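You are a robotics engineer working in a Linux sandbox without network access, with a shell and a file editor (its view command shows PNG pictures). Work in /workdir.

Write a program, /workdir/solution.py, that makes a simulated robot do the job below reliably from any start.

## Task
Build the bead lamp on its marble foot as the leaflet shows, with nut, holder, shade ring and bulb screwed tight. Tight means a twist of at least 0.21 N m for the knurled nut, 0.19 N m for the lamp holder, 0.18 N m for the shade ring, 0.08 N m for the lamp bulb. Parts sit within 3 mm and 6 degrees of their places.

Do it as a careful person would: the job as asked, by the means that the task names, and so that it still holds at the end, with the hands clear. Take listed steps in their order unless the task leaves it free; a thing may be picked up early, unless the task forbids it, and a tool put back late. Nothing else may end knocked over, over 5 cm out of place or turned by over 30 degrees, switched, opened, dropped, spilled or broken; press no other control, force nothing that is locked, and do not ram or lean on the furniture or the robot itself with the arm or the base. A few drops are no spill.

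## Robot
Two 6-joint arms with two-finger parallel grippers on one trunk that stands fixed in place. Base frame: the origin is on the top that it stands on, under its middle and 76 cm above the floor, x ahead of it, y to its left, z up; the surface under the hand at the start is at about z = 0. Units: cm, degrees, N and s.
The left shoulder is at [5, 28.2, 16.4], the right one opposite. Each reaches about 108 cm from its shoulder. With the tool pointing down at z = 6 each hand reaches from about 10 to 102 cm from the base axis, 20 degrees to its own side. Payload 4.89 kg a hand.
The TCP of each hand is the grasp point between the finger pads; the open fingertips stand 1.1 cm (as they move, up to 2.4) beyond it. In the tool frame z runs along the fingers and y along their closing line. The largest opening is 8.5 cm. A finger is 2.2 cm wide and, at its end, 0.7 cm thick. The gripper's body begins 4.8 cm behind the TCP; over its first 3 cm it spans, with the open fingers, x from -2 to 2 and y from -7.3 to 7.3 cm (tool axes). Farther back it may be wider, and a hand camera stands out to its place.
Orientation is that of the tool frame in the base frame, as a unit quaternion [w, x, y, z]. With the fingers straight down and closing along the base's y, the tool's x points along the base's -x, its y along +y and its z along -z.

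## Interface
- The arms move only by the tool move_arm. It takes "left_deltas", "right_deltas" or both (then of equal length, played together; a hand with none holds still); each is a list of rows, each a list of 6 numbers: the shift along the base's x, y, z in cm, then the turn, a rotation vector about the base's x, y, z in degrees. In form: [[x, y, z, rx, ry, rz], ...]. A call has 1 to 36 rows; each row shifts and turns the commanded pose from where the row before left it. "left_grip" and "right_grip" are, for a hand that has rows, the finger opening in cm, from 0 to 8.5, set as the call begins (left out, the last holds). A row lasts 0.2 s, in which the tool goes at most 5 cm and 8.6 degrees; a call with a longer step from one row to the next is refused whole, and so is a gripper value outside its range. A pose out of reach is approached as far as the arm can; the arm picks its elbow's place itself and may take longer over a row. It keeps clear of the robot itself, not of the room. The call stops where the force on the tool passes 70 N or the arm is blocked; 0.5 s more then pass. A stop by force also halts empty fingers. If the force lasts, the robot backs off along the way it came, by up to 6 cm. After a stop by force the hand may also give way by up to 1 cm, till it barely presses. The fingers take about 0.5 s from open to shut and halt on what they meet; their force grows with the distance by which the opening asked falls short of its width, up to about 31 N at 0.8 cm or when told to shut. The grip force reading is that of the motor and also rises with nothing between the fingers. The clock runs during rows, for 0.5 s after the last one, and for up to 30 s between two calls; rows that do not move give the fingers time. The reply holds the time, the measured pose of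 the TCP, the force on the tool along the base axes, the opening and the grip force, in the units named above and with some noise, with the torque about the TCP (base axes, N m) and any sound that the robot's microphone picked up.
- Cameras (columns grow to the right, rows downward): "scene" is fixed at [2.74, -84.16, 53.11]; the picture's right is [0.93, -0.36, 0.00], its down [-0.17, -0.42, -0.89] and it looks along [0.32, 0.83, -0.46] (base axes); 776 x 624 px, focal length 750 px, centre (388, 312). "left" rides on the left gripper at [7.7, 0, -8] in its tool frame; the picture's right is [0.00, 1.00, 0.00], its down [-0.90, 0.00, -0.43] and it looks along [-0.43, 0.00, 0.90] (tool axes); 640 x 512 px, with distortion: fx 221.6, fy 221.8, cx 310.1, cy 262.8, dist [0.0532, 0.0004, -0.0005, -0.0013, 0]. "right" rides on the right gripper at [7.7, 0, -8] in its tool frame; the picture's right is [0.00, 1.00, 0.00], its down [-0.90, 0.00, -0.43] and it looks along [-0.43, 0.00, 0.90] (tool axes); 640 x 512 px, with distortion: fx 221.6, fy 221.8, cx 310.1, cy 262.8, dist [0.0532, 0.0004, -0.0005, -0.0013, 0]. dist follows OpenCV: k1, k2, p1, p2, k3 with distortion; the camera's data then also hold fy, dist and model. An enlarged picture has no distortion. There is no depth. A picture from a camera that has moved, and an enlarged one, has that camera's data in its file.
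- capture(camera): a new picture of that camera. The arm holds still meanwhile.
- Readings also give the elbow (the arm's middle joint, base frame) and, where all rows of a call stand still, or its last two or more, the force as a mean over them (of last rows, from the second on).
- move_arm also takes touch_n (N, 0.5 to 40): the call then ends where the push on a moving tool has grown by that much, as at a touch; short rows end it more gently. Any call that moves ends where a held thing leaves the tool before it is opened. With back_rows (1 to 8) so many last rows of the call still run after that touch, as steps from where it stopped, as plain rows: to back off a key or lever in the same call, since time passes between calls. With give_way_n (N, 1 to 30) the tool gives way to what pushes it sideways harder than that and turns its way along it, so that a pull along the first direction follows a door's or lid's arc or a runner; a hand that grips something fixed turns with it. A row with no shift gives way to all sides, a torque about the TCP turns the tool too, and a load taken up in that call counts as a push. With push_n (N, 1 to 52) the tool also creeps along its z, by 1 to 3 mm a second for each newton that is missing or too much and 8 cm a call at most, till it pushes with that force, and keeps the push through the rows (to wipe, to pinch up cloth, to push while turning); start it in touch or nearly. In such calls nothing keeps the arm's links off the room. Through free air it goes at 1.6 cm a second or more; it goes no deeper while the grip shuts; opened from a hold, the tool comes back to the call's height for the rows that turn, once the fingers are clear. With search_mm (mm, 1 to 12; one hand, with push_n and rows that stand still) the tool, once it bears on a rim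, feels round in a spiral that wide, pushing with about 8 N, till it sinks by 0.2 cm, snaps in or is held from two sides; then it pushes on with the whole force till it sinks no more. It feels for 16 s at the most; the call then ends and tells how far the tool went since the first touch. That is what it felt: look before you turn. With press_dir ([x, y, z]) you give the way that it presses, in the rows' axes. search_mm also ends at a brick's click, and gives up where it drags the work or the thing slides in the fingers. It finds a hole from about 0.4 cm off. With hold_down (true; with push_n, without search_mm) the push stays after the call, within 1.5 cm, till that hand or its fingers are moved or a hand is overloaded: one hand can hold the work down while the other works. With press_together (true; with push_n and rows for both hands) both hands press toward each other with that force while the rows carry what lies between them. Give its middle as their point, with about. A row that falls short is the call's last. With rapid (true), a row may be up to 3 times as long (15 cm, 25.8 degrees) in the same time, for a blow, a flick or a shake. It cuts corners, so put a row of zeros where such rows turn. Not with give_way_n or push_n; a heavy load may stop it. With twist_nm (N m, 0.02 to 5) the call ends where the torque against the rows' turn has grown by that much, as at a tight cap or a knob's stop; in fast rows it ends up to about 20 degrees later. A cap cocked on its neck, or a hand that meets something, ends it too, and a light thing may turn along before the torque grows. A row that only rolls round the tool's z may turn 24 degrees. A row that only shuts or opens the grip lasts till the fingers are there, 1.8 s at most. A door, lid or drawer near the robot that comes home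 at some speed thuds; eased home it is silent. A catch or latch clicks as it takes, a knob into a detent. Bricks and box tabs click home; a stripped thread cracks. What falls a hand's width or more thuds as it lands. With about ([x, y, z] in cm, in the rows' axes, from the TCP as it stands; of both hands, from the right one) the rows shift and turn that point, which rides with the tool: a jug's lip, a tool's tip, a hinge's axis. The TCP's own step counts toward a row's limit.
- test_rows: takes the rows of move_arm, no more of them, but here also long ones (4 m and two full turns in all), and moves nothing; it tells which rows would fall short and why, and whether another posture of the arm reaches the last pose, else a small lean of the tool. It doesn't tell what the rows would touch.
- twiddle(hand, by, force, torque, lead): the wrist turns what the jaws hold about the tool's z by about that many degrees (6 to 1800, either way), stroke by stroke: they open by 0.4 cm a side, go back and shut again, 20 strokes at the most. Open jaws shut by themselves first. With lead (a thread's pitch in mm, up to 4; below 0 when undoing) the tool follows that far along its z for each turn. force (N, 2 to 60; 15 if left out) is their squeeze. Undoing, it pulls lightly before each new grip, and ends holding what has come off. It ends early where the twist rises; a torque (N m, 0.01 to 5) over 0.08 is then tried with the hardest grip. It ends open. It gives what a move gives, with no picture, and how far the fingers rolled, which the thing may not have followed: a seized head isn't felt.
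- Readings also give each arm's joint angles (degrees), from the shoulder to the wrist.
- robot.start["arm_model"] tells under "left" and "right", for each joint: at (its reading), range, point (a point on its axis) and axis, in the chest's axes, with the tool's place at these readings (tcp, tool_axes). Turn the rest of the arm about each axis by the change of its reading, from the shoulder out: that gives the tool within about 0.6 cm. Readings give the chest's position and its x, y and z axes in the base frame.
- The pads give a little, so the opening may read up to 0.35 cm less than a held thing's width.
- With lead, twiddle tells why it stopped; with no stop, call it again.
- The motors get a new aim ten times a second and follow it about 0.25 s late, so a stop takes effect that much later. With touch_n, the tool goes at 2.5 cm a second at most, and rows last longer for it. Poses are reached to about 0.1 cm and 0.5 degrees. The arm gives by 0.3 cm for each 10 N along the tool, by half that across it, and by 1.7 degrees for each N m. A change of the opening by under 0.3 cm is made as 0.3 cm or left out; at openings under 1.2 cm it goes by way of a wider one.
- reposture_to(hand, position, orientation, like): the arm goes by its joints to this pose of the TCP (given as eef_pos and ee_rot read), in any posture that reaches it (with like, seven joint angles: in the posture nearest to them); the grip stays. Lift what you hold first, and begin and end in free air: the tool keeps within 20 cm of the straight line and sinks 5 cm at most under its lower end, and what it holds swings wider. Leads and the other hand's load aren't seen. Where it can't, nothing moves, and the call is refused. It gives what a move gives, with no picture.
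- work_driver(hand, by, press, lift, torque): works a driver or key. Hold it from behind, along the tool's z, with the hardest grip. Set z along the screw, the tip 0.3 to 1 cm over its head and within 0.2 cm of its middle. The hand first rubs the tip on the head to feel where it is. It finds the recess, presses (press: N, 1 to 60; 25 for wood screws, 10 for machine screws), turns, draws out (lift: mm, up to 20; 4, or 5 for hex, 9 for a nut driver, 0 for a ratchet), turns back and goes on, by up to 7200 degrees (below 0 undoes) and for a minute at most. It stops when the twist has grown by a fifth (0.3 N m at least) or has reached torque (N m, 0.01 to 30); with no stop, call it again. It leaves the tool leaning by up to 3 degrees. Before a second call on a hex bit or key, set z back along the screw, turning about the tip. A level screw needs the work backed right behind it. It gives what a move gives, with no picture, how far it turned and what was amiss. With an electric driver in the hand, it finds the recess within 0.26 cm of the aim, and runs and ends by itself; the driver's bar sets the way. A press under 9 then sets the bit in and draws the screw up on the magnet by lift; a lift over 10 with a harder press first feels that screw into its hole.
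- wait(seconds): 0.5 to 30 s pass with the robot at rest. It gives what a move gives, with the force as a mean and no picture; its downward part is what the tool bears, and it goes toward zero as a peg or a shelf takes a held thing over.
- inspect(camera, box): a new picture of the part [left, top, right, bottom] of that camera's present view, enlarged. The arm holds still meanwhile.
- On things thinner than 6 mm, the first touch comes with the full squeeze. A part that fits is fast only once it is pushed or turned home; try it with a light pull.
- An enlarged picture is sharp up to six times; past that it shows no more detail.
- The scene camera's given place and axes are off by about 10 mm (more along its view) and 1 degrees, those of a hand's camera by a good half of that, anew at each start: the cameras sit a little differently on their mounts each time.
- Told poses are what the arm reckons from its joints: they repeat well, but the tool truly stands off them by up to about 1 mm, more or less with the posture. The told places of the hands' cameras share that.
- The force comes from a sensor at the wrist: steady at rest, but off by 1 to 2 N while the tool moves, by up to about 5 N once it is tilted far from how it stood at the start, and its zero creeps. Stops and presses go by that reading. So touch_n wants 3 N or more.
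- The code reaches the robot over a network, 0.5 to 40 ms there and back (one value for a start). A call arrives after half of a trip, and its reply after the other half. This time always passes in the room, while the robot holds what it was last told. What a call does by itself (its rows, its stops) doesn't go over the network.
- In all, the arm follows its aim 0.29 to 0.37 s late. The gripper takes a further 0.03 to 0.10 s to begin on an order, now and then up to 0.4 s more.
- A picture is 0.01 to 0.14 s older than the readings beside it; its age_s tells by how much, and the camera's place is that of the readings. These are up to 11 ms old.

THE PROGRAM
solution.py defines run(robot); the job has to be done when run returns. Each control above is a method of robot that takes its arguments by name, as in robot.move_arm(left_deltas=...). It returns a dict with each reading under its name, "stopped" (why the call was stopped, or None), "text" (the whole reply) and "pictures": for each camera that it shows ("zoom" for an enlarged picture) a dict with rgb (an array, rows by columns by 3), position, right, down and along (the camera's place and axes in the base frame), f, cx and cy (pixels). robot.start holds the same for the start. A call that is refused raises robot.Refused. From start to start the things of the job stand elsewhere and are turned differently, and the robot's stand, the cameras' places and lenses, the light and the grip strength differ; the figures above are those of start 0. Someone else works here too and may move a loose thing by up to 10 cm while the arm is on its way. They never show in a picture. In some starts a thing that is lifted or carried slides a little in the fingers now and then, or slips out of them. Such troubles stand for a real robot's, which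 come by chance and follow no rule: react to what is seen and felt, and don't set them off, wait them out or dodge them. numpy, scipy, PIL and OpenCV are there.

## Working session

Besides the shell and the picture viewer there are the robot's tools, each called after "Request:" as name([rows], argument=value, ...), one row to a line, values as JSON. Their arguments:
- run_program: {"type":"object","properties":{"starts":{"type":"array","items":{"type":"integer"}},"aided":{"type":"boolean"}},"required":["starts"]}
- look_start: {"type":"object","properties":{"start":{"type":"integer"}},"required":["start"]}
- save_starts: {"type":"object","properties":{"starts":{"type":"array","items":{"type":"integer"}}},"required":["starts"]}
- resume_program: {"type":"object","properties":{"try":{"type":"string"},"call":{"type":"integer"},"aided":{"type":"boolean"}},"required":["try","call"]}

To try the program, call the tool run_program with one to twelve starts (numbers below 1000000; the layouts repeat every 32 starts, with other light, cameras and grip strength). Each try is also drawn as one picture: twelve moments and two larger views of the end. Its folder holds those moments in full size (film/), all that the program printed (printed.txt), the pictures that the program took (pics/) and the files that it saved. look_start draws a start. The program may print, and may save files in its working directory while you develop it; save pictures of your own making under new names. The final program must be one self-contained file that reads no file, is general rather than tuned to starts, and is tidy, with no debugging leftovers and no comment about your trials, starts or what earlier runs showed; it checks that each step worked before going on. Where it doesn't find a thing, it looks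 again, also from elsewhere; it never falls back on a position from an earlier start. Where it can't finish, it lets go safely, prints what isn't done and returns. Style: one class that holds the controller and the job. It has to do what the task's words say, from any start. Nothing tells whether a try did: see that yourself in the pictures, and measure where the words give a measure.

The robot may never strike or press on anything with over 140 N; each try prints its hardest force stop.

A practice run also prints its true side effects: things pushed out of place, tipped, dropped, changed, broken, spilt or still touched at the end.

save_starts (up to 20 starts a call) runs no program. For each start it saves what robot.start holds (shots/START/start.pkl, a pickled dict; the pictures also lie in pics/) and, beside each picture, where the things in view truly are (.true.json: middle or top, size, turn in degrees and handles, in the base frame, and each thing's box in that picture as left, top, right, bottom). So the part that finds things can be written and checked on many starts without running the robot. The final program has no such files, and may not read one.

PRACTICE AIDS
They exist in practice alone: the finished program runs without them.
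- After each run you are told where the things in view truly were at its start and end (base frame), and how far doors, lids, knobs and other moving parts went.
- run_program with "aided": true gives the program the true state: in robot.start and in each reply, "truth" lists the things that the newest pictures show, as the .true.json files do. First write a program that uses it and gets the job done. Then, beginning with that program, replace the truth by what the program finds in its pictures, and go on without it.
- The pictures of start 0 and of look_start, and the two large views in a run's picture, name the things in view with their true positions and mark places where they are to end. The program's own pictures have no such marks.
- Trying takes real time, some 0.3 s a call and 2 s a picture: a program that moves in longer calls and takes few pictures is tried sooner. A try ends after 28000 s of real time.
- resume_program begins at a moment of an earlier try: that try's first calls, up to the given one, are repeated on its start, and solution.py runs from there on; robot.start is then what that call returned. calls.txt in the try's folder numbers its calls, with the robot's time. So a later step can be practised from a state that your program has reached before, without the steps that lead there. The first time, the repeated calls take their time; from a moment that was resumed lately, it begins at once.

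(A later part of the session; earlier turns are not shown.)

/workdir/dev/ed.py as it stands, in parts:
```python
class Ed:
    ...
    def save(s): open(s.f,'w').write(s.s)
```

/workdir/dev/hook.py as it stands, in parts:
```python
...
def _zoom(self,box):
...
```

Request:
run_program(starts=[288,289,290,291,292,293,294,295,296,297,298,299])

```text
start 288: the program ran to its end; ended at 1373 s after 978 calls; force stops 0; side effects: none; picture: runs/038_start288/film.png
truly, at the start (base frame, cm): lamp collar middle [44.2, -12.1, 1.3], turned -10.0 degrees; oak bead middle [25.6, -20.8, 2.1], turned -94.0 degrees; lamp spacer middle [24.2, 13.1, 1.3], turned -91.0 degrees; teal bead middle [24.1, 6.9, 1.9], turned -91.0 degrees; lamp spacer middle [23.9, 0.4, 1.3], turned -91.0 degrees; red bead middle [30.1, 30.0, 0.9], turned 158.0 degrees; shade dish middle [23.1, -30.4, 1.4], turned 114.0 degrees; opal shade middle [40.3, -33.9, 4.5], turned -92.0 degrees; shade lid middle [38.0, -20.7, 2.2], turned -94.0 degrees; knurled nut middle [24.6, 31.3, 1.3], turned -91.0 degrees; lamp holder middle [21.7, 18.6, 2.4], turned 159.0 degrees; shade ring middle [23.9, -12.7, 1.6], turned -94.0 degrees; lamp bulb middle [31.3, -11.7, 3.6], turned -94.0 degrees; teapot lid middle [62.4, 23.5, 12.9], turned 106.0 degrees; teapot middle [62.5, 23.2, 5.9], turned 106.0 degrees; leaflet middle [58.5, -27.7, 13.3], turned -96.0 degrees
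truly, at the end (base frame, cm): lamp collar middle [34.4, -1.3, 2.3], turned -23.0 degrees; oak bead middle [34.4, -1.3, 4.2], turned -137.0 degrees; teal bead middle [34.4, -1.3, 7.5], turned -151.0 degrees; red bead middle [34.4, -1.3, 10.3], turned 137.0 degrees; shade dish middle [34.3, -1.3, 14.3], turned 103.0 degrees; opal shade middle [34.3, -1.3, 17.6], turned -92.0 degrees; shade lid middle [34.3, -1.3, 21.9], turned -94.0 degrees; lamp bulb middle [34.4, -1.3, 16.6], turned -27.0 degrees
truly, parts that move: kettle lid turns from 0 (shut) to 82 (open) degrees: -0 at the start, -0 to -0 on the way, -0 at the end
collar: done
oak bead: done
spacer: done
teal bead: done
spacer: done
red bead: done
nut: bears a twist of 0.28 N m
nut: done
holder: bears a twist of 0.30 N m
holder: done
dish: done
The ring is not where it was.
ring: bears a twist of 0.27 N m
ring: done
bulb: bears a twist of 0.12 N m
bulb: done
shade: done
lid: done

start 289: the program ran to its end; ended at 1401 s after 834 calls; force stops 0; side effects: none; picture: runs/038_start289/film.png
truly, at the start (base frame, cm): lamp collar middle [39.6, -6.9, 1.4], turned -81.0 degrees; oak bead middle [31.1, -18.3, 2.1], turned 84.0 degrees; lamp spacer middle [17.0, 14.5, 1.1], turned -25.0 degrees; teal bead middle [21.7, 8.1, 1.9], turned -81.0 degrees; lamp spacer middle [19.6, -1.1, 1.0], turned -149.0 degrees; red bead middle [16.4, 24.4, 1.7], turned -82.0 degrees; shade dish middle [30.1, -28.8, 1.4], turned -81.0 degrees; opal shade middle [45.3, -28.9, 4.5], turned 10.0 degrees; shade lid middle [40.7, -16.1, 2.2], turned -81.0 degrees; knurled nut middle [18.0, 32.3, 1.3], turned -81.0 degrees; lamp holder middle [22.6, 22.6, 2.4], turned -47.0 degrees; shade ring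 middle [22.7, -12.1, 1.6], turned -6.0 degrees; lamp bulb middle [32.1, -8.8, 3.6], turned -81.0 degrees; lid middle [65.6, 14.5, 10.7], turned 99.0 degrees; teapot lid middle [54.7, 32.4, 12.9], turned 119.0 degrees; sugar bowl lid middle [51.0, 11.3, 7.6], turned 99.0 degrees
truly, at the end (base frame, cm): lamp collar middle [33.2, 2.0, 2.3], turned -138.0 degrees; oak bead middle [33.2, 2.0, 4.2], turned 75.0 degrees; teal bead middle [33.1, 2.0, 7.5], turned -121.0 degrees; shade dish middle [33.2, 2.0, 14.3], turned 2.0 degrees; opal shade middle [33.1, 2.0, 17.6], turned 40.0 degrees; shade lid middle [33.1, 2.0, 21.9], turned -51.0 degrees; lamp bulb middle [33.2, 2.0, 16.6], turned -77.0 degrees
truly, parts that move: kettle lid turns from 0 (shut) to 82 (open) degrees: -0 at the start, -0 to -0 on the way, -0 at the end
collar: done
oak bead: done
spacer: done
teal bead: done
spacer: done
red bead: done
nut: bears a twist of 0.31 N m
nut: done
holder: bears a twist of 0.28 N m
holder: done
dish: done
ring: bears a twist of 0.26 N m
ring: done
bulb: bears a twist of 0.11 N m
bulb: done
shade: done
lid: done

start 290: the program ran to its end; ended at 1391 s after 1421 calls; force stops 0; side effects: none; picture: runs/038_start290/film.png
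truly, at the start (base frame, cm): lamp collar middle [35.1, -13.9, 1.4], turned -95.0 degrees; oak bead middle [21.5, -22.9, 2.1], turned -95.0 degrees; lamp spacer middle [22.0, 11.2, 1.3], turned -95.0 degrees; teal bead middle [21.4, 5.0, 1.9], turned -95.0 degrees; lamp spacer middle [20.8, -1.4, 1.3], turned -95.0 degrees; red bead middle [27.4, 23.6, 1.3], turned 43.0 degrees; shade dish middle [20.6, -32.8, 1.4], turned -95.0 degrees; opal shade middle [36.2, -39.7, 4.2], turned 85.0 degrees; shade lid middle [34.0, -23.0, 2.2], turned -95.0 degrees; knurled nut middle [23.7, 29.3, 1.3], turned -95.0 degrees; lamp holder middle [20.0, 21.9, 2.4], turned 114.0 degrees; shade ring middle [18.7, -12.1, 1.6], turned -63.0 degrees; lamp bulb middle [24.5, -17.2, 2.1], turned -161.0 degrees; teapot lid middle [59.3, 20.6, 12.9], turned 105.0 degrees; leaflet middle [54.7, -28.8, 13.3], turned -93.0 degrees; lid middle [65.6, 0.6, 10.7], turned 85.0 degrees
truly, at the end (base frame, cm): lamp collar middle [31.0, -3.7, 2.3], turned -131.0 degrees; oak bead middle [31.0, -3.7, 4.2], turned -133.0 degrees; lamp spacer middle [30.9, -3.8, 5.9], turned -159.0 degrees; teal bead middle [31.0, -3.7, 7.5], turned -149.0 degrees; lamp spacer middle [31.0, -3.7, 9.0], turned -121.0 degrees; red bead middle [31.0, -3.8, 10.3], turned 27.0 degrees; shade dish middle [30.9, -3.7, 14.3], turned -122.0 degrees; opal shade middle [31.0, -3.7, 17.6], turned 151.0 degrees; shade lid middle [31.0, -3.8, 21.9], turned -95.0 degrees; knurled nut middle [30.9, -3.7, 11.7], turned 23.0 degrees
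collar: done
oak bead: done
spacer: done
teal bead: done
spacer: done
red bead: done
nut: bears a twist of 0.28 N m
nut: done
holder: bears a twist of 0.29 N m
holder: done
dish: done
ring: bears a twist of 0.24 N m
ring: done
bulb: bears a twist of 0.11 N m
bulb: done
shade: done
lid: done

start 291: the program ran to its end; ended at 1581 s after 948 calls; force stops 0; side effects: none; picture: runs/038_start291/film.png
truly, at the start (base frame, cm): lamp collar middle [44.6, -15.4, 1.3], turned 148.0 degrees; oak bead middle [34.4, -29.4, 2.1], turned 95.0 degrees; lamp spacer middle [18.2, 4.2, 1.1], turned -30.0 degrees; teal bead middle [25.3, 1.2, 1.9], turned -174.0 degrees; lamp spacer middle [21.0, -9.1, 1.3], turned -7.0 degrees; red bead middle [20.7, 15.4, 1.7], turned -84.0 degrees; shade dish middle [29.6, -39.9, 1.4], turned -84.0 degrees; opal shade middle [43.3, -44.4, 4.4], turned -113.0 degrees; shade lid middle [43.6, -27.0, 2.2], turned 85.0 degrees; knurled nut middle [20.0, 21.6, 1.3], turned -84.0 degrees; lamp holder middle [24.1, 6.9, 2.4], turned -112.0 degrees; shade ring middle [26.2, -27.3, 1.6], turned 89.0 degrees; lamp bulb middle [36.7, -18.5, 2.0], turned 63.0 degrees; lid middle [66.9, 2.0, 10.7], turned 96.0 degrees; sugar bowl lid middle [52.1, -0.6, 7.6], turned 96.0 degrees; teapot lid middle [56.6, 20.3, 12.9], turned 116.0 degrees
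truly, at the end (base frame, cm): lamp collar middle [33.9, -9.3, 2.3], turned 103.0 degrees; oak bead middle [34.0, -9.3, 4.2], turned 95.0 degrees; lamp spacer middle [33.9, -9.3, 9.0], turned 42.0 degrees; teal bead middle [33.9, -9.3, 7.5], turned 117.0 degrees; lamp spacer middle [33.9, -9.2, 5.9], turned -57.0 degrees; red bead middle [33.9, -9.3, 10.3], turned -55.0 degrees; shade dish middle [33.9, -9.3, 14.3], turned -16.0 degrees; opal shade middle [33.9, -9.2, 17.6], turned -21.0 degrees; shade lid middle [34.0, -9.2, 21.9], turned 26.0 degrees; knurled nut middle [33.9, -9.3, 11.7], turned -24.0 degrees; lamp holder middle [33.9, -9.3, 14.1], turned -19.0 degrees; lamp bulb middle [33.9, -9.3, 16.6], turned -112.0 degrees
truly, parts that move: kettle lid turns from 0 (shut) to 82 (open) degrees: -0 at the start, -0 to -0 on the way, -0 at the end
collar: done
oak bead: done
spacer: done
teal bead: done
spacer: done
red bead: done
nut: bears a twist of 0.25 N m
nut: bears a twist of 0.27 N m
nut: done
holder: bears a twist of 0.29 N m
holder: done
dish: done
ring: bears a twist of 0.28 N m
ring: done
bulb: bears a twist of 0.12 N m
bulb: done
shade: done
lid: done

start 292: the program ran to its end; ended at 1610 s after 1740 calls; force stops 0; side effects: none; picture: runs/038_start292/film.png
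truly, at the start (base frame, cm): lamp collar middle [42.2, -13.9, 1.3], turned 96.0 degrees; oak bead middle [21.2, -24.0, 2.1], turned 147.0 degrees; lamp spacer middle [17.5, 10.8, 0.9], turned 169.0 degrees; teal bead middle [17.5, 3.3, 1.7], turned 119.0 degrees; lamp spacer middle [20.0, -5.3, 1.3], turned -4.0 degrees; red bead middle [26.2, 21.0, 1.3], turned -86.0 degrees; shade dish middle [24.0, -34.7, 1.4], turned -90.0 degrees; opal shade middle [34.6, -35.3, 4.5], turned 171.0 degrees; shade lid middle [36.5, -23.8, 2.2], turned -90.0 degrees; knurled nut middle [19.9, 26.7, 1.3], turned -145.0 degrees; lamp holder middle [19.8, 18.6, 2.4], turned -47.0 degrees; shade ring middle [21.9, -16.7, 1.6], turned -90.0 degrees; lamp bulb middle [29.2, -15.3, 3.6], turned -90.0 degrees; lid middle [66.0, 2.4, 10.7], turned 90.0 degrees; teapot lid middle [58.1, 21.8, 12.9], turned 110.0 degrees; sugar bowl lid middle [51.0, 1.5, 7.6], turned 90.0 degrees
truly, at the end (base frame, cm): lamp collar middle [32.0, -4.8, 2.3], turned 103.0 degrees; oak bead middle [31.9, -4.8, 4.2], turned 103.0 degrees; teal bead middle [31.9, -4.8, 7.5], turned 80.0 degrees; shade dish middle [32.0, -4.8, 14.3], turned -143.0 degrees; opal shade middle [32.0, -4.9, 17.6], turned 171.0 degrees; shade lid middle [32.0, -4.9, 21.9], turned -90.0 degrees
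collar: done
oak bead: done
spacer: done
teal bead: done
spacer: done
red bead: done
nut: bears a twist of 0.22 N m
nut: bears a twist of 0.25 N m
nut: done
holder: bears a twist of 0.27 N m
holder: done
dish: done
ring: bears a twist of 0.31 N m
ring: done
bulb: bears a twist of 0.12 N m
bulb: done
shade: done
lid: done

start 293: the program ran to its end; ended at 1275 s after 761 calls; force stops 0; side effects: none; picture: runs/038_start293/film.png
truly, at the start (base frame, cm): lamp collar middle [36.7, -9.8, 1.4], turned -93.0 degrees; oak bead middle [22.5, -18.6, 2.1], turned -33.0 degrees; lamp spacer middle [22.6, 14.8, 1.3], turned -93.0 degrees; teal bead middle [22.2, 8.6, 1.9], turned -93.0 degrees; lamp spacer middle [21.9, 2.1, 1.3], turned -93.0 degrees; red bead middle [23.2, 26.7, 1.7], turned -93.0 degrees; shade dish middle [23.0, -29.3, 1.4], turned -93.0 degrees; opal shade middle [35.2, -34.0, 4.5], turned -145.0 degrees; shade lid middle [35.9, -19.0, 2.2], turned -93.0 degrees; knurled nut middle [23.5, 32.9, 1.3], turned -93.0 degrees; lamp holder middle [22.9, 20.6, 2.4], turned -93.0 degrees; shade ring middle [21.6, -11.2, 1.6], turned -93.0 degrees; lamp bulb middle [29.0, -10.1, 3.6], turned -93.0 degrees; teapot lid middle [59.5, 25.7, 12.9], turned 107.0 degrees; leaflet middle [58.0, -24.8, 13.3], turned -84.0 degrees; teapot middle [59.6, 25.4, 5.9], turned 107.0 degrees
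truly, at the end (base frame, cm): lamp collar middle [32.2, 0.2, 2.3], turned -133.0 degrees; oak bead middle [32.1, 0.2, 4.2], turned -12.0 degrees; lamp spacer middle [32.1, 0.2, 5.9], turned -160.0 degrees; teal bead middle [32.2, 0.2, 7.5], turned -46.0 degrees; lamp spacer middle [32.2, 0.2, 9.0], turned -138.0 degrees; red bead middle [32.2, 0.2, 10.3], turned -66.0 degrees; shade dish middle [32.2, 0.2, 14.3], turned -93.0 degrees; opal shade middle [32.3, 0.3, 17.6], turned -145.0 degrees; shade lid middle [32.2, 0.3, 21.9], turned -33.0 degrees; knurled nut middle [32.1, 0.2, 11.7], turned 42.0 degrees; lamp bulb middle [32.1, 0.2, 16.6], turned -122.0 degrees
truly, parts that move: kettle lid turns from 0 (shut) to 82 (open) degrees: -0 at the start, -0 to -0 on the way, -0 at the end
collar: done
oak bead: done
spacer: done
teal bead: done
spacer: done
red bead: done
nut: bears a twist of 0.27 N m
nut: done
holder: bears a twist of 0.26 N m
holder: done
dish: done
ring: bears a twist of 0.24 N m
ring: done
bulb: bears a twist of 0.12 N m
bulb: done
shade: done
lid: done

start 294: the program ran to its end; ended at 1299 s after 916 calls; force stops 0; side effects: none; picture: runs/038_start294/film.png
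truly, at the start (base frame, cm): lamp collar middle [36.9, -12.2, 1.4], turned -91.0 degrees; oak bead middle [24.1, -22.3, 2.1], turned -91.0 degrees; lamp spacer middle [26.9, 22.8, 0.5], turned 165.0 degrees; teal bead middle [25.7, 8.0, 1.7], turned 162.0 degrees; lamp spacer middle [21.6, -1.0, 1.3], turned -91.0 degrees; red bead middle [24.7, 16.1, 1.7], turned 132.0 degrees; shade dish middle [24.0, -32.3, 1.4], turned -91.0 degrees; opal shade middle [38.9, -33.7, 4.5], turned -163.0 degrees; shade lid middle [36.5, -21.4, 2.2], turned -91.0 degrees; knurled nut middle [24.8, 29.4, 1.3], turned -53.0 degrees; shade ring middle [21.9, -14.3, 1.6], turned -91.0 degrees; lamp bulb middle [29.2, -12.8, 3.6], turned -91.0 degrees; teapot lid middle [58.1, 24.3, 12.9], turned 109.0 degrees; leaflet middle [58.1, -24.4, 13.3], turned -90.0 degrees; lid middle [66.1, 4.9, 10.7], turned 89.0 degrees; teapot middle [58.2, 23.9, 5.9], turned 109.0 degrees
truly, at the end (base frame, cm): lamp collar middle [31.8, -2.3, 2.3], turned -138.0 degrees; oak bead middle [31.8, -2.3, 4.2], turned -141.0 degrees; lamp spacer middle [31.8, -2.3, 9.0], turned 153.0 degrees; teal bead middle [31.8, -2.4, 7.5], turned 139.0 degrees; lamp spacer middle [31.8, -2.3, 5.9], turned -99.0 degrees; red bead middle [31.8, -2.3, 10.3], turned 117.0 degrees; shade dish middle [31.8, -2.2, 14.3], turned -73.0 degrees; opal shade middle [31.9, -2.2, 17.6], turned -163.0 degrees; shade lid middle [31.9, -2.2, 21.9], turned -95.0 degrees; knurled nut middle [31.8, -2.3, 11.7], turned 62.0 degrees
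truly, parts that move: kettle lid turns from 0 (shut) to 82 (open) degrees: -0 at the start, -0 to -0 on the way, -0 at the end
collar: done
oak bead: done
spacer: done
teal bead: done
spacer: done
red bead: done
nut: bears a twist of 0.29 N m
nut: done
holder: bears a twist of 0.26 N m
holder: done
dish: done
ring: bears a twist of 0.25 N m
ring: done
bulb: bears a twist of 0.13 N m
bulb: done
shade: done
lid: done

start 295: the program ran to its end; ended at 1418 s after 1502 calls; force stops 0; side effects: none; picture: runs/038_start295/film.png
truly, at the start (base frame, cm): lamp collar middle [36.2, -17.4, 1.4], turned -90.0 degrees; oak bead middle [23.5, -27.7, 2.1], turned -90.0 degrees; lamp spacer middle [24.4, 6.5, 1.1], turned 5.0 degrees; teal bead middle [20.7, 0.1, 1.9], turned -90.0 degrees; lamp spacer middle [18.8, -5.2, 1.3], turned 47.0 degrees; red bead middle [20.6, 18.3, 1.7], turned -90.0 degrees; opal shade middle [35.9, -41.6, 4.5], turned -73.0 degrees; shade lid middle [35.9, -26.6, 2.2], turned -90.0 degrees; knurled nut middle [20.6, 24.5, 1.3], turned -90.0 degrees; lamp holder middle [20.6, 12.1, 2.4], turned -90.0 degrees; shade ring middle [19.7, -21.4, 1.6], turned -7.0 degrees; lamp bulb middle [26.0, -22.4, 2.1], turned -120.0 degrees; lid middle [65.1, 0.0, 10.7], turned 90.0 degrees; teapot lid middle [56.9, 19.3, 12.9], turned 110.0 degrees; tea tin middle [65.1, 0.0, 5.7], turned 90.0 degrees; sugar bowl lid middle [50.1, -1.1, 7.6], turned 90.0 degrees
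truly, at the end (base frame, cm): oak bead middle [31.0, -7.7, 4.2], turned -169.0 degrees; teal bead middle [31.0, -7.7, 7.5], turned -97.0 degrees; shade dish middle [31.1, -7.7, 14.3], turned -168.0 degrees; opal shade middle [31.1, -7.6, 17.6], turned -73.0 degrees; shade lid middle [31.1, -7.6, 21.9], turned -120.0 degrees
collar: done
oak bead: done
spacer: done
teal bead: done
spacer: done
red bead: done
nut: bears a twist of 0.27 N m
nut: done
holder: bears a twist of 0.29 N m
holder: done
dish: done
ring: bears a twist of 0.26 N m
ring: done
bulb: bears a twist of 0.12 N m
bulb: done
shade: done
lid: done

start 296: the program ran to its end; ended at 1747 s after 1657 calls; force stops 0; side effects: none; picture: runs/038_start296/film.png
truly, at the start (base frame, cm): lamp collar middle [37.9, -7.2, 1.4], turned -83.0 degrees; oak bead middle [26.5, -18.9, 2.1], turned -83.0 degrees; lamp spacer middle [15.0, 14.8, 0.5], turned 178.0 degrees; teal bead middle [20.6, 8.4, 1.9], turned -83.0 degrees; lamp spacer middle [21.3, 2.0, 1.3], turned -83.0 degrees; red bead middle [17.5, 25.0, 1.7], turned 11.0 degrees; shade dish middle [27.7, -28.8, 1.4], turned -83.0 degrees; opal shade middle [41.0, -31.6, 4.5], turned 54.0 degrees; shade lid middle [38.7, -16.4, 2.2], turned -83.0 degrees; knurled nut middle [17.7, 32.7, 1.3], turned -83.0 degrees; lamp holder middle [20.3, 14.0, 2.4], turned 13.0 degrees; shade ring middle [23.3, -11.2, 1.6], turned -83.0 degrees; lamp bulb middle [29.8, -14.1, 2.0], turned -69.0 degrees; teapot lid middle [54.4, 31.6, 12.9], turned 117.0 degrees; teapot middle [54.5, 31.3, 5.9], turned 117.0 degrees; lid middle [64.7, 13.3, 10.7], turned 97.0 degrees
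truly, at the end (base frame, cm): lamp collar middle [31.6, 2.0, 2.3], turned 160.0 degrees; oak bead middle [31.6, 2.0, 4.2], turned -135.0 degrees; lamp spacer middle [31.6, 2.0, 9.0], turned 166.0 degrees; teal bead middle [31.6, 2.1, 7.5], turned -155.0 degrees; lamp spacer middle [31.6, 2.0, 5.9], turned -47.0 degrees; red bead middle [31.6, 2.1, 10.3], turned -5.0 degrees; shade dish middle [31.6, 2.1, 14.3], turned -94.0 degrees; opal shade middle [31.7, 2.2, 17.6], turned 54.0 degrees; shade lid middle [31.7, 2.2, 21.9], turned -53.0 degrees; knurled nut middle [31.6, 2.0, 11.7], turned -161.0 degrees; lamp holder middle [31.6, 2.0, 14.1], turned 99.0 degrees
truly, parts that move: kettle lid turns from 0 (shut) to 82 (open) degrees: -0 at the start, -0 to -0 on the way, -0 at the end
collar: done
oak bead: done
spacer: done
teal bead: done
Setback: neither hand can get to the spacer
Setback: the spacer could not be picked up
Setback: the spacer could not be picked up
spacer: done
red bead: done
nut: bears a twist of 0.27 N m
nut: done
holder: bears a twist of 0.28 N m
holder: done
dish: done
ring: bears a twist of 0.26 N m
ring: done
Setback: stopped in row 5 (left hand): the held thing left the tool; the commanded pose is now the measured one
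Setback: stopped in row 5 (left hand): the held thing left the tool; the commanded pose is now the measured one
bulb: bears a twist of 0.11 N m
bulb: done
shade: done
lid: done

start 297: the program ran to its end; ended at 1601 s after 1461 calls; force stops 0; side effects: none; picture: runs/038_start297/film.png
truly, at the start (base frame, cm): lamp collar middle [35.7, -13.8, 1.4], turned -94.0 degrees; oak bead middle [22.4, -23.1, 2.1], turned -94.0 degrees; lamp spacer middle [26.1, 10.1, 0.9], turned -103.0 degrees; teal bead middle [21.5, 4.8, 1.9], turned -94.0 degrees; lamp spacer middle [17.3, -3.0, 1.1], turned -27.0 degrees; red bead middle [22.7, 22.9, 1.7], turned -94.0 degrees; shade dish middle [21.7, -33.1, 1.4], turned -94.0 degrees; opal shade middle [31.2, -39.6, 4.4], turned 175.0 degrees; shade lid middle [34.8, -23.0, 2.2], turned -94.0 degrees; knurled nut middle [23.1, 29.1, 1.3], turned -94.0 degrees; lamp holder middle [17.6, 16.1, 2.1], turned 128.0 degrees; shade ring middle [19.4, -13.4, 1.6], turned 141.0 degrees; lamp bulb middle [28.0, -14.0, 3.6], turned -94.0 degrees; leaflet middle [56.3, -29.2, 13.3], turned -88.0 degrees; lid middle [65.8, 1.6, 10.7], turned 86.0 degrees; teapot lid middle [58.9, 21.4, 12.9], turned 106.0 degrees
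truly, at the end (base frame, cm): lamp collar middle [31.2, -3.6, 2.3], turned -135.0 degrees; oak bead middle [31.2, -3.7, 4.2], turned -131.0 degrees; teal bead middle [31.2, -3.7, 7.5], turned -163.0 degrees; shade dish middle [31.2, -3.6, 14.3], turned -126.0 degrees; opal shade middle [31.2, -3.6, 17.6], turned 77.0 degrees; shade lid middle [31.1, -3.6, 21.9], turned -33.0 degrees
truly, parts that move: kettle lid turns from 0 (shut) to 82 (open) degrees: -0 at the start, -0 to -0 on the way, -0 at the end
collar: done
oak bead: done
spacer: done
teal bead: done
spacer: done
red bead: done
nut: bears a twist of 0.25 N m
nut: bears a twist of 0.27 N m
nut: done
holder: bears a twist of 0.30 N m
holder: done
dish: done
ring: bears a twist of 0.25 N m
ring: done
bulb: bears a twist of 0.11 N m
bulb: done
shade: done
lid: done

start 298: the program ran to its end; ended at 2142 s after 1201 calls; force stops 0; side effects: none; picture: runs/038_start298/film.png
truly, at the start (base frame, cm): lamp collar middle [39.2, -5.0, 1.4], turned -81.0 degrees; oak bead middle [29.1, -16.3, 2.1], turned 52.0 degrees; lamp spacer middle [20.2, 16.0, 1.3], turned -81.0 degrees; teal bead middle [21.2, 9.9, 1.9], turned -81.0 degrees; lamp spacer middle [22.2, 3.5, 1.3], turned -81.0 degrees; red bead middle [14.2, 27.2, 1.4], turned -59.0 degrees; shade dish middle [29.9, -27.0, 1.4], turned -81.0 degrees; opal shade middle [45.1, -26.5, 4.5], turned 128.0 degrees; shade lid middle [40.4, -14.1, 2.2], turned -81.0 degrees; knurled nut middle [21.8, 33.9, 0.9], turned 66.0 degrees; lamp holder middle [14.7, 20.7, 2.1], turned 96.0 degrees; shade ring middle [22.5, -8.8, 1.6], turned -105.0 degrees; lamp bulb middle [31.7, -6.9, 3.6], turned -81.0 degrees; teapot lid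 middle [54.0, 34.5, 12.9], turned 119.0 degrees; leaflet middle [63.3, -14.8, 13.3], turned -86.0 degrees; lid middle [65.1, 16.7, 10.7], turned 99.0 degrees
truly, at the end (base frame, cm): lamp collar middle [32.7, 3.9, 2.3], turned -136.0 degrees; oak bead middle [32.7, 3.8, 4.2], turned 68.0 degrees; lamp spacer middle [32.6, 3.9, 5.9], turned -31.0 degrees; teal bead middle [32.6, 3.9, 7.5], turned -140.0 degrees; lamp spacer middle [32.7, 3.9, 9.0], turned -160.0 degrees; red bead middle [32.7, 3.8, 10.3], turned -114.0 degrees; shade dish middle [32.7, 4.0, 14.3], turned -39.0 degrees; opal shade middle [32.8, 4.0, 17.6], turned 128.0 degrees; shade lid middle [32.8, 4.0, 21.9], turned -81.0 degrees; knurled nut middle [32.7, 3.9, 11.7], turned 130.0 degrees; lamp holder middle [32.7, 3.9, 14.1], turned 176.0 degrees
collar: done
oak bead: done
spacer: done
teal bead: done
spacer: done
red bead: done
nut: bears a twist of 0.17 N m
nut: bears a twist of 0.21 N m
nut: bears a twist of 0.23 N m
nut: bears a twist of 0.24 N m
nut: done
holder: bears a twist of 0.26 N m
holder: done
dish: done
ring: bears a twist of 0.25 N m
ring: done
bulb: bears a twist of 0.12 N m
bulb: done
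shade: done
lid: done

start 299: the program ran to its end; ended at 1556 s after 867 calls; force stops 0; side effects: none; picture: runs/038_start299/film.png
truly, at the start (base frame, cm): lamp collar middle [38.6, -7.9, 1.4], turned -95.0 degrees; oak bead middle [25.1, -17.0, 2.1], turned -95.0 degrees; lamp spacer middle [30.0, 20.9, 0.9], turned 162.0 degrees; teal bead middle [24.9, 11.0, 1.9], turned -95.0 degrees; lamp spacer middle [24.3, 1.8, 1.1], turned -63.0 degrees; red bead middle [26.5, 29.1, 1.7], turned -95.0 degrees; shade dish middle [24.2, -26.9, 1.4], turned -95.0 degrees; opal shade middle [34.1, -34.4, 4.3], turned 139.0 degrees; shade lid middle [37.5, -17.1, 2.2], turned -95.0 degrees; knurled nut middle [27.0, 35.3, 1.3], turned -95.0 degrees; lamp holder middle [24.8, 22.9, 2.4], turned 158.0 degrees; shade ring middle [24.5, -10.4, 1.6], turned -175.0 degrees; lamp bulb middle [30.9, -8.0, 3.6], turned -95.0 degrees; teapot lid middle [62.7, 26.7, 12.9], turned 105.0 degrees; leaflet middle [60.9, -21.8, 13.3], turned -102.0 degrees; teapot middle [62.8, 26.3, 5.9], turned 105.0 degrees
truly, at the end (base frame, cm): lamp collar middle [34.3, 2.2, 2.3], turned -136.0 degrees; oak bead middle [34.3, 2.2, 4.2], turned -165.0 degrees; lamp spacer middle [34.3, 2.2, 9.0], turned 143.0 degrees; teal bead middle [34.3, 2.3, 7.5], turned -119.0 degrees; shade dish middle [34.3, 2.3, 14.3], turned -125.0 degrees; opal shade middle [34.3, 2.2, 17.6], turned 45.0 degrees; shade lid middle [34.3, 2.2, 21.9], turned -80.0 degrees; lamp bulb middle [34.3, 2.3, 16.6], turned -86.0 degrees
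truly, parts that move: kettle lid turns from 0 (shut) to 82 (open) degrees: -0 at the start, -0 to -0 on the way, -0 at the end
collar: done
oak bead: done
spacer: done
teal bead: done
spacer: done
red bead: done
nut: bears a twist of 0.27 N m
nut: bears a twist of 0.26 N m
nut: done
holder: bears a twist of 0.29 N m
holder: done
dish: done
ring: bears a twist of 0.25 N m
ring: done
bulb: bears a twist of 0.12 N m
bulb: done
shade: done
lid: done
```

View /workdir/runs/038_start296/film.png

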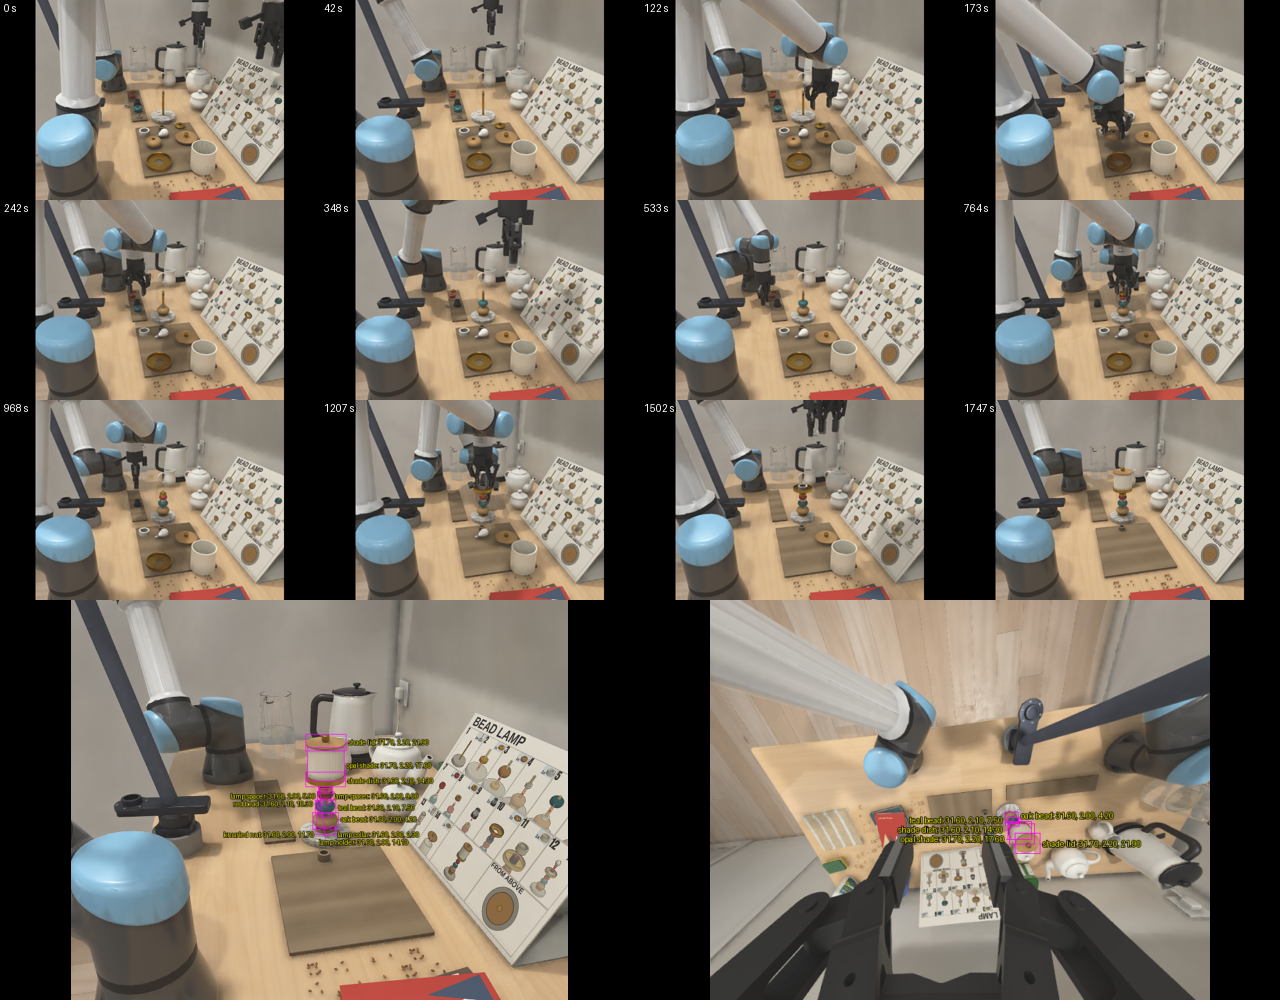

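```bash
cd /workdir; ls runs/038_start296/film; python -c "
from PIL import Image
import glob
print(Image.open('runs/038_start296/film.png').size)
for f in sorted(glob.glob('runs/038_start296/film/*.png'))[-3:]: print(f,Image.open(f).size)"
```

```text
00_0s.png
01_42s.png
02_122s.png
03_173s.png
04_242s.png
05_348s.png
06_533s.png
07_764s.png
08_968s.png
09_1207s.png
10_1502s.png
11_1747s.png
(1280, 1000)
runs/038_start296/film/09_1207s.png (640, 400)
runs/038_start296/film/10_1502s.png (640, 400)
runs/038_start296/film/11_1747s.png (640, 400)
```

```bash
cd /workdir; cat > /tmp/b.py <<'E'
from PIL import Image, ImageDraw
import glob, json, os, re, numpy as np
ends=Image.new('RGB',(6*210,2*330)); bulbs=Image.new('RGB',(4*320,3*256))
for i,s in enumerate(range(288,300)):
    d=f'runs/038_start{s}'
    im=Image.open(sorted(glob.glob(d+'/film/*.png'))[-1]).convert('RGB').crop((250,110,400,345)).resize((210,330),Image.LANCZOS)
    ImageDraw.Draw(im).text((3,3),str(s),fill='red'); ends.paste(im,(i%6*210,i//6*330))
    calls=[l.split() for l in open(d+'/calls.txt') if l[0].isdigit()]
    last=max(int(c[0]) for c in calls if 'twiddle' in c)
    z=[f for f in sorted(glob.glob(d+'/pics/*_zoom.png'),key=lambda f:int(os.path.basename(f).split('_')[0])) if int(os.path.basename(f).split('_')[0])>last]
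    if len(z)>1:
        im=Image.open(z[1]).convert('RGB').resize((320,256)); ImageDraw.Draw(im).text((3,3),str(s),fill='red'); bulbs.paste(im,(i%4*320,i//4*256))
    else: print(s,'no picture')
ends.save('/tmp/ends.png'); bulbs.save('/tmp/bulbs.png')
E
python /tmp/b.py
```

```text
(no output)
```

View /tmp/ends.png

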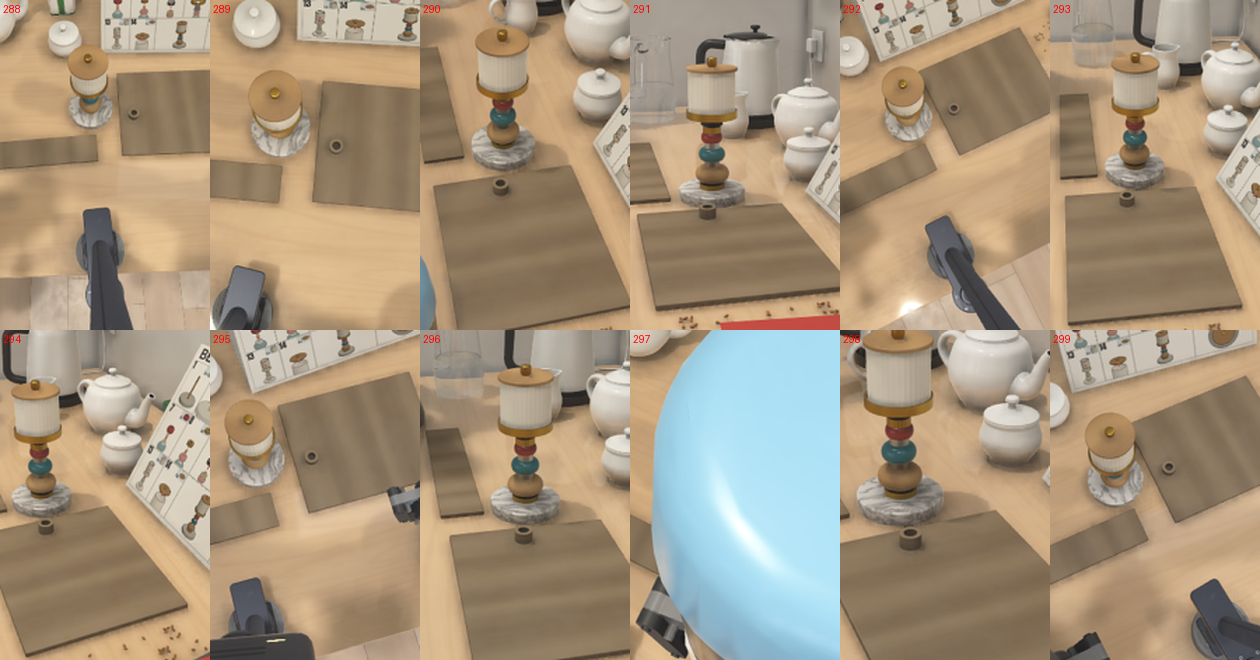

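View /tmp/bulbs.png

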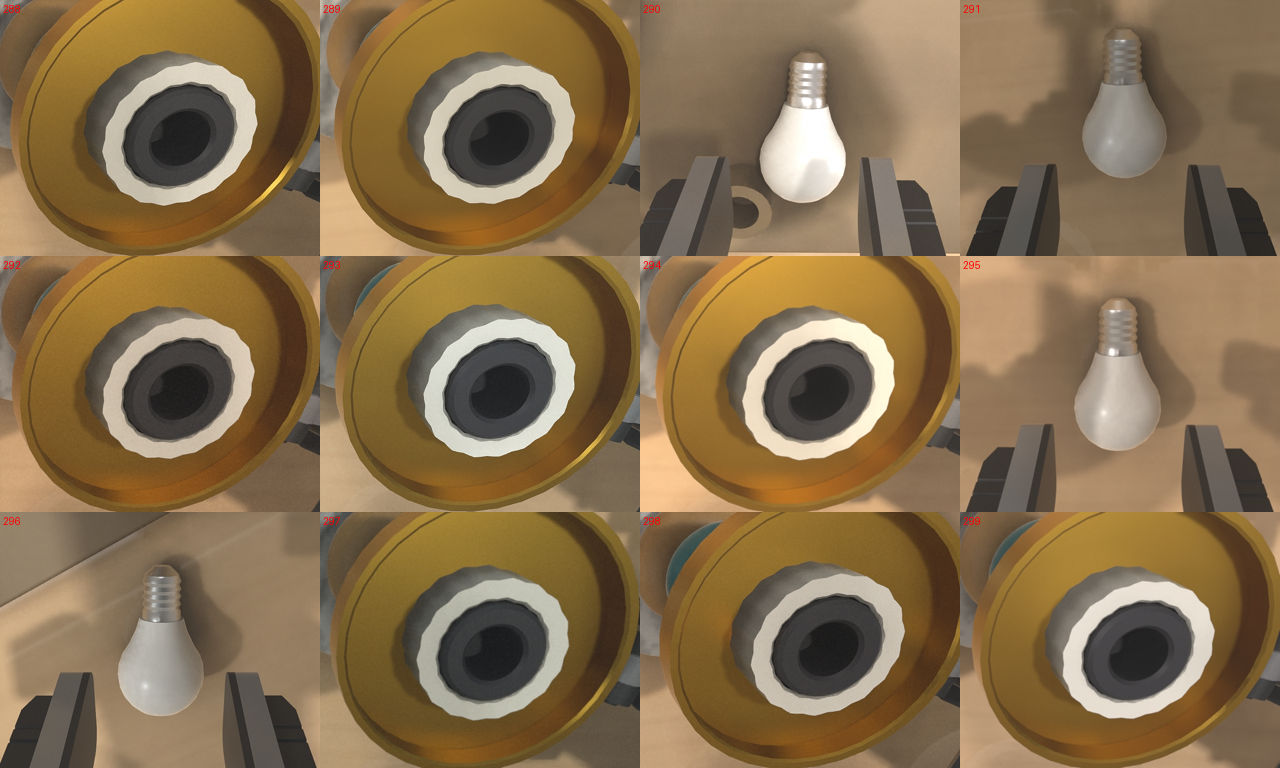

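```bash
cd /workdir; cat > /tmp/b.py <<'E'
from PIL import Image, ImageDraw
import glob, os
def pics(s): return sorted(glob.glob(f'runs/038_start{s}/pics/*_zoom.png'),key=lambda f:int(os.path.basename(f).split('_')[0]))
items=[(str(s),pics(s)[-15]) for s in range(288,300)]+[('297 end',pics(297)[-1]),('297 end',pics(297)[-2])]
sheet=Image.new('RGB',(5*256,3*205))
for i,(t,f) in enumerate(items):
    im=Image.open(f).convert('RGB').resize((256,205)); ImageDraw.Draw(im).text((3,3),t,fill='red'); sheet.paste(im,(i%5*256,i//5*205))
sheet.save('/tmp/bulbs.png')
P=pics(296); print(len(P))
sel=P[-60:-18]
sheet=Image.new('RGB',(7*182,6*146))
for i,f in enumerate(sel):
    im=Image.open(f).convert('RGB').resize((182,146)); ImageDraw.Draw(im).text((3,3),os.path.basename(f)[:4],fill='red'); sheet.paste(im,(i%7*182,i//7*146))
sheet.save('/tmp/m.png')
E
python /tmp/b.py; grep -c twiddle runs/038_start296/calls.txt; tail -3 runs/038_start296/calls.txt;  grep twiddle runs/038_start296/calls.txt | tail -4; ls runs/038_start296/pics/*zoom.png | sed 's/.*\///' | sort -n | tail -2
```

```text
166
6
1655 1742.3 s test_rows
1656 1745.0 s move_arm
1657 1747.0 s reposture_to
1160 853.8 s twiddle
1286 1086.6 s twiddle
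1377 1283.3 s twiddle
1570 1634.1 s twiddle
1708_zoom.png
1711_zoom.png
```

View /tmp/bulbs.png

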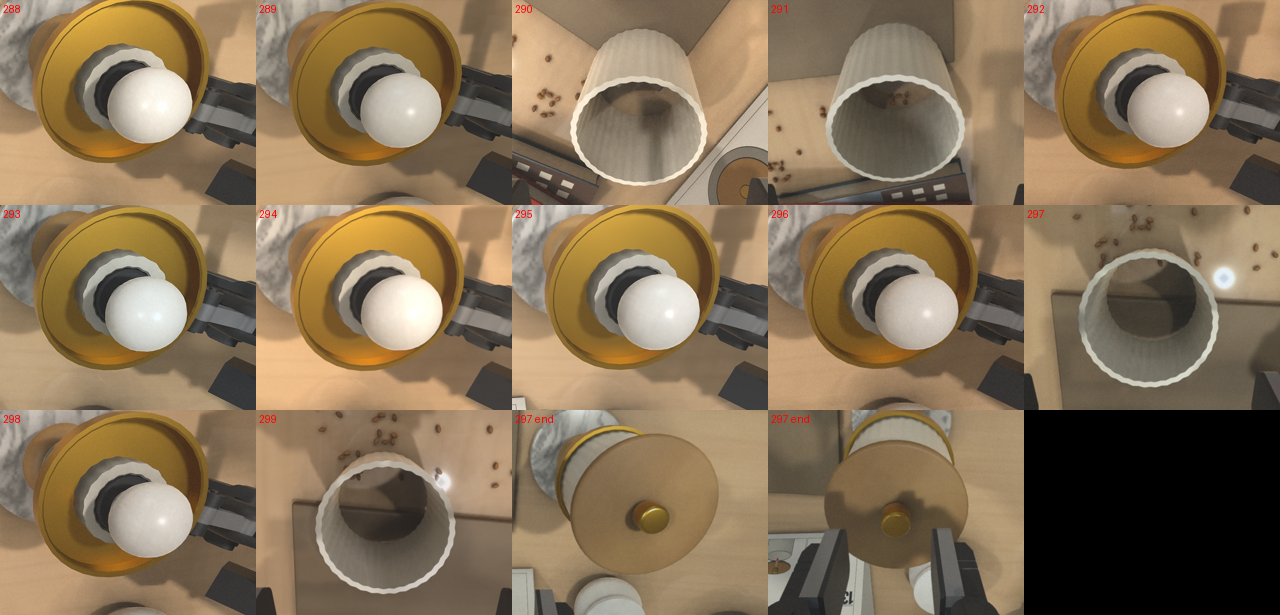

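View /tmp/m.png

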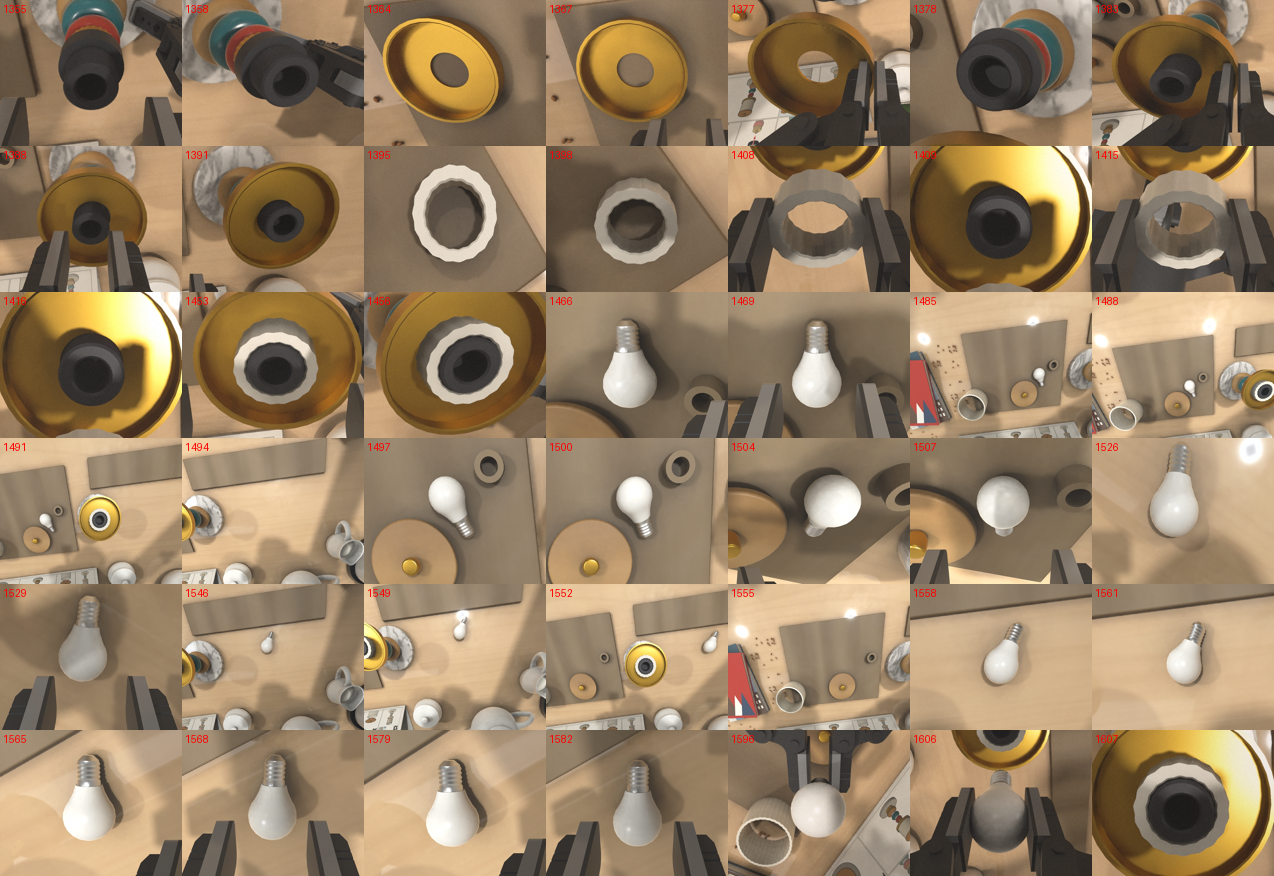

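```bash
cd /workdir; cat > /tmp/b.py <<'E'
from PIL import Image, ImageDraw
import glob, os
def pics(s): return sorted(glob.glob(f'runs/038_start{s}/pics/*_zoom.png'),key=lambda f:int(os.path.basename(f).split('_')[0]))
items=[(str(s),pics(s)[-17]) for s in (290,291,297,299)]
sheet=Image.new('RGB',(4*256,205))
for i,(t,f) in enumerate(items):
    im=Image.open(f).convert('RGB').resize((256,205)); ImageDraw.Draw(im).text((3,3),t,fill='red'); sheet.paste(im,(i*256,0))
sheet.save('/tmp/bulbs.png')
E
python /tmp/b.py; cmp solution.py runs/038_start288/solution.py && echo same
```

```text
same
```

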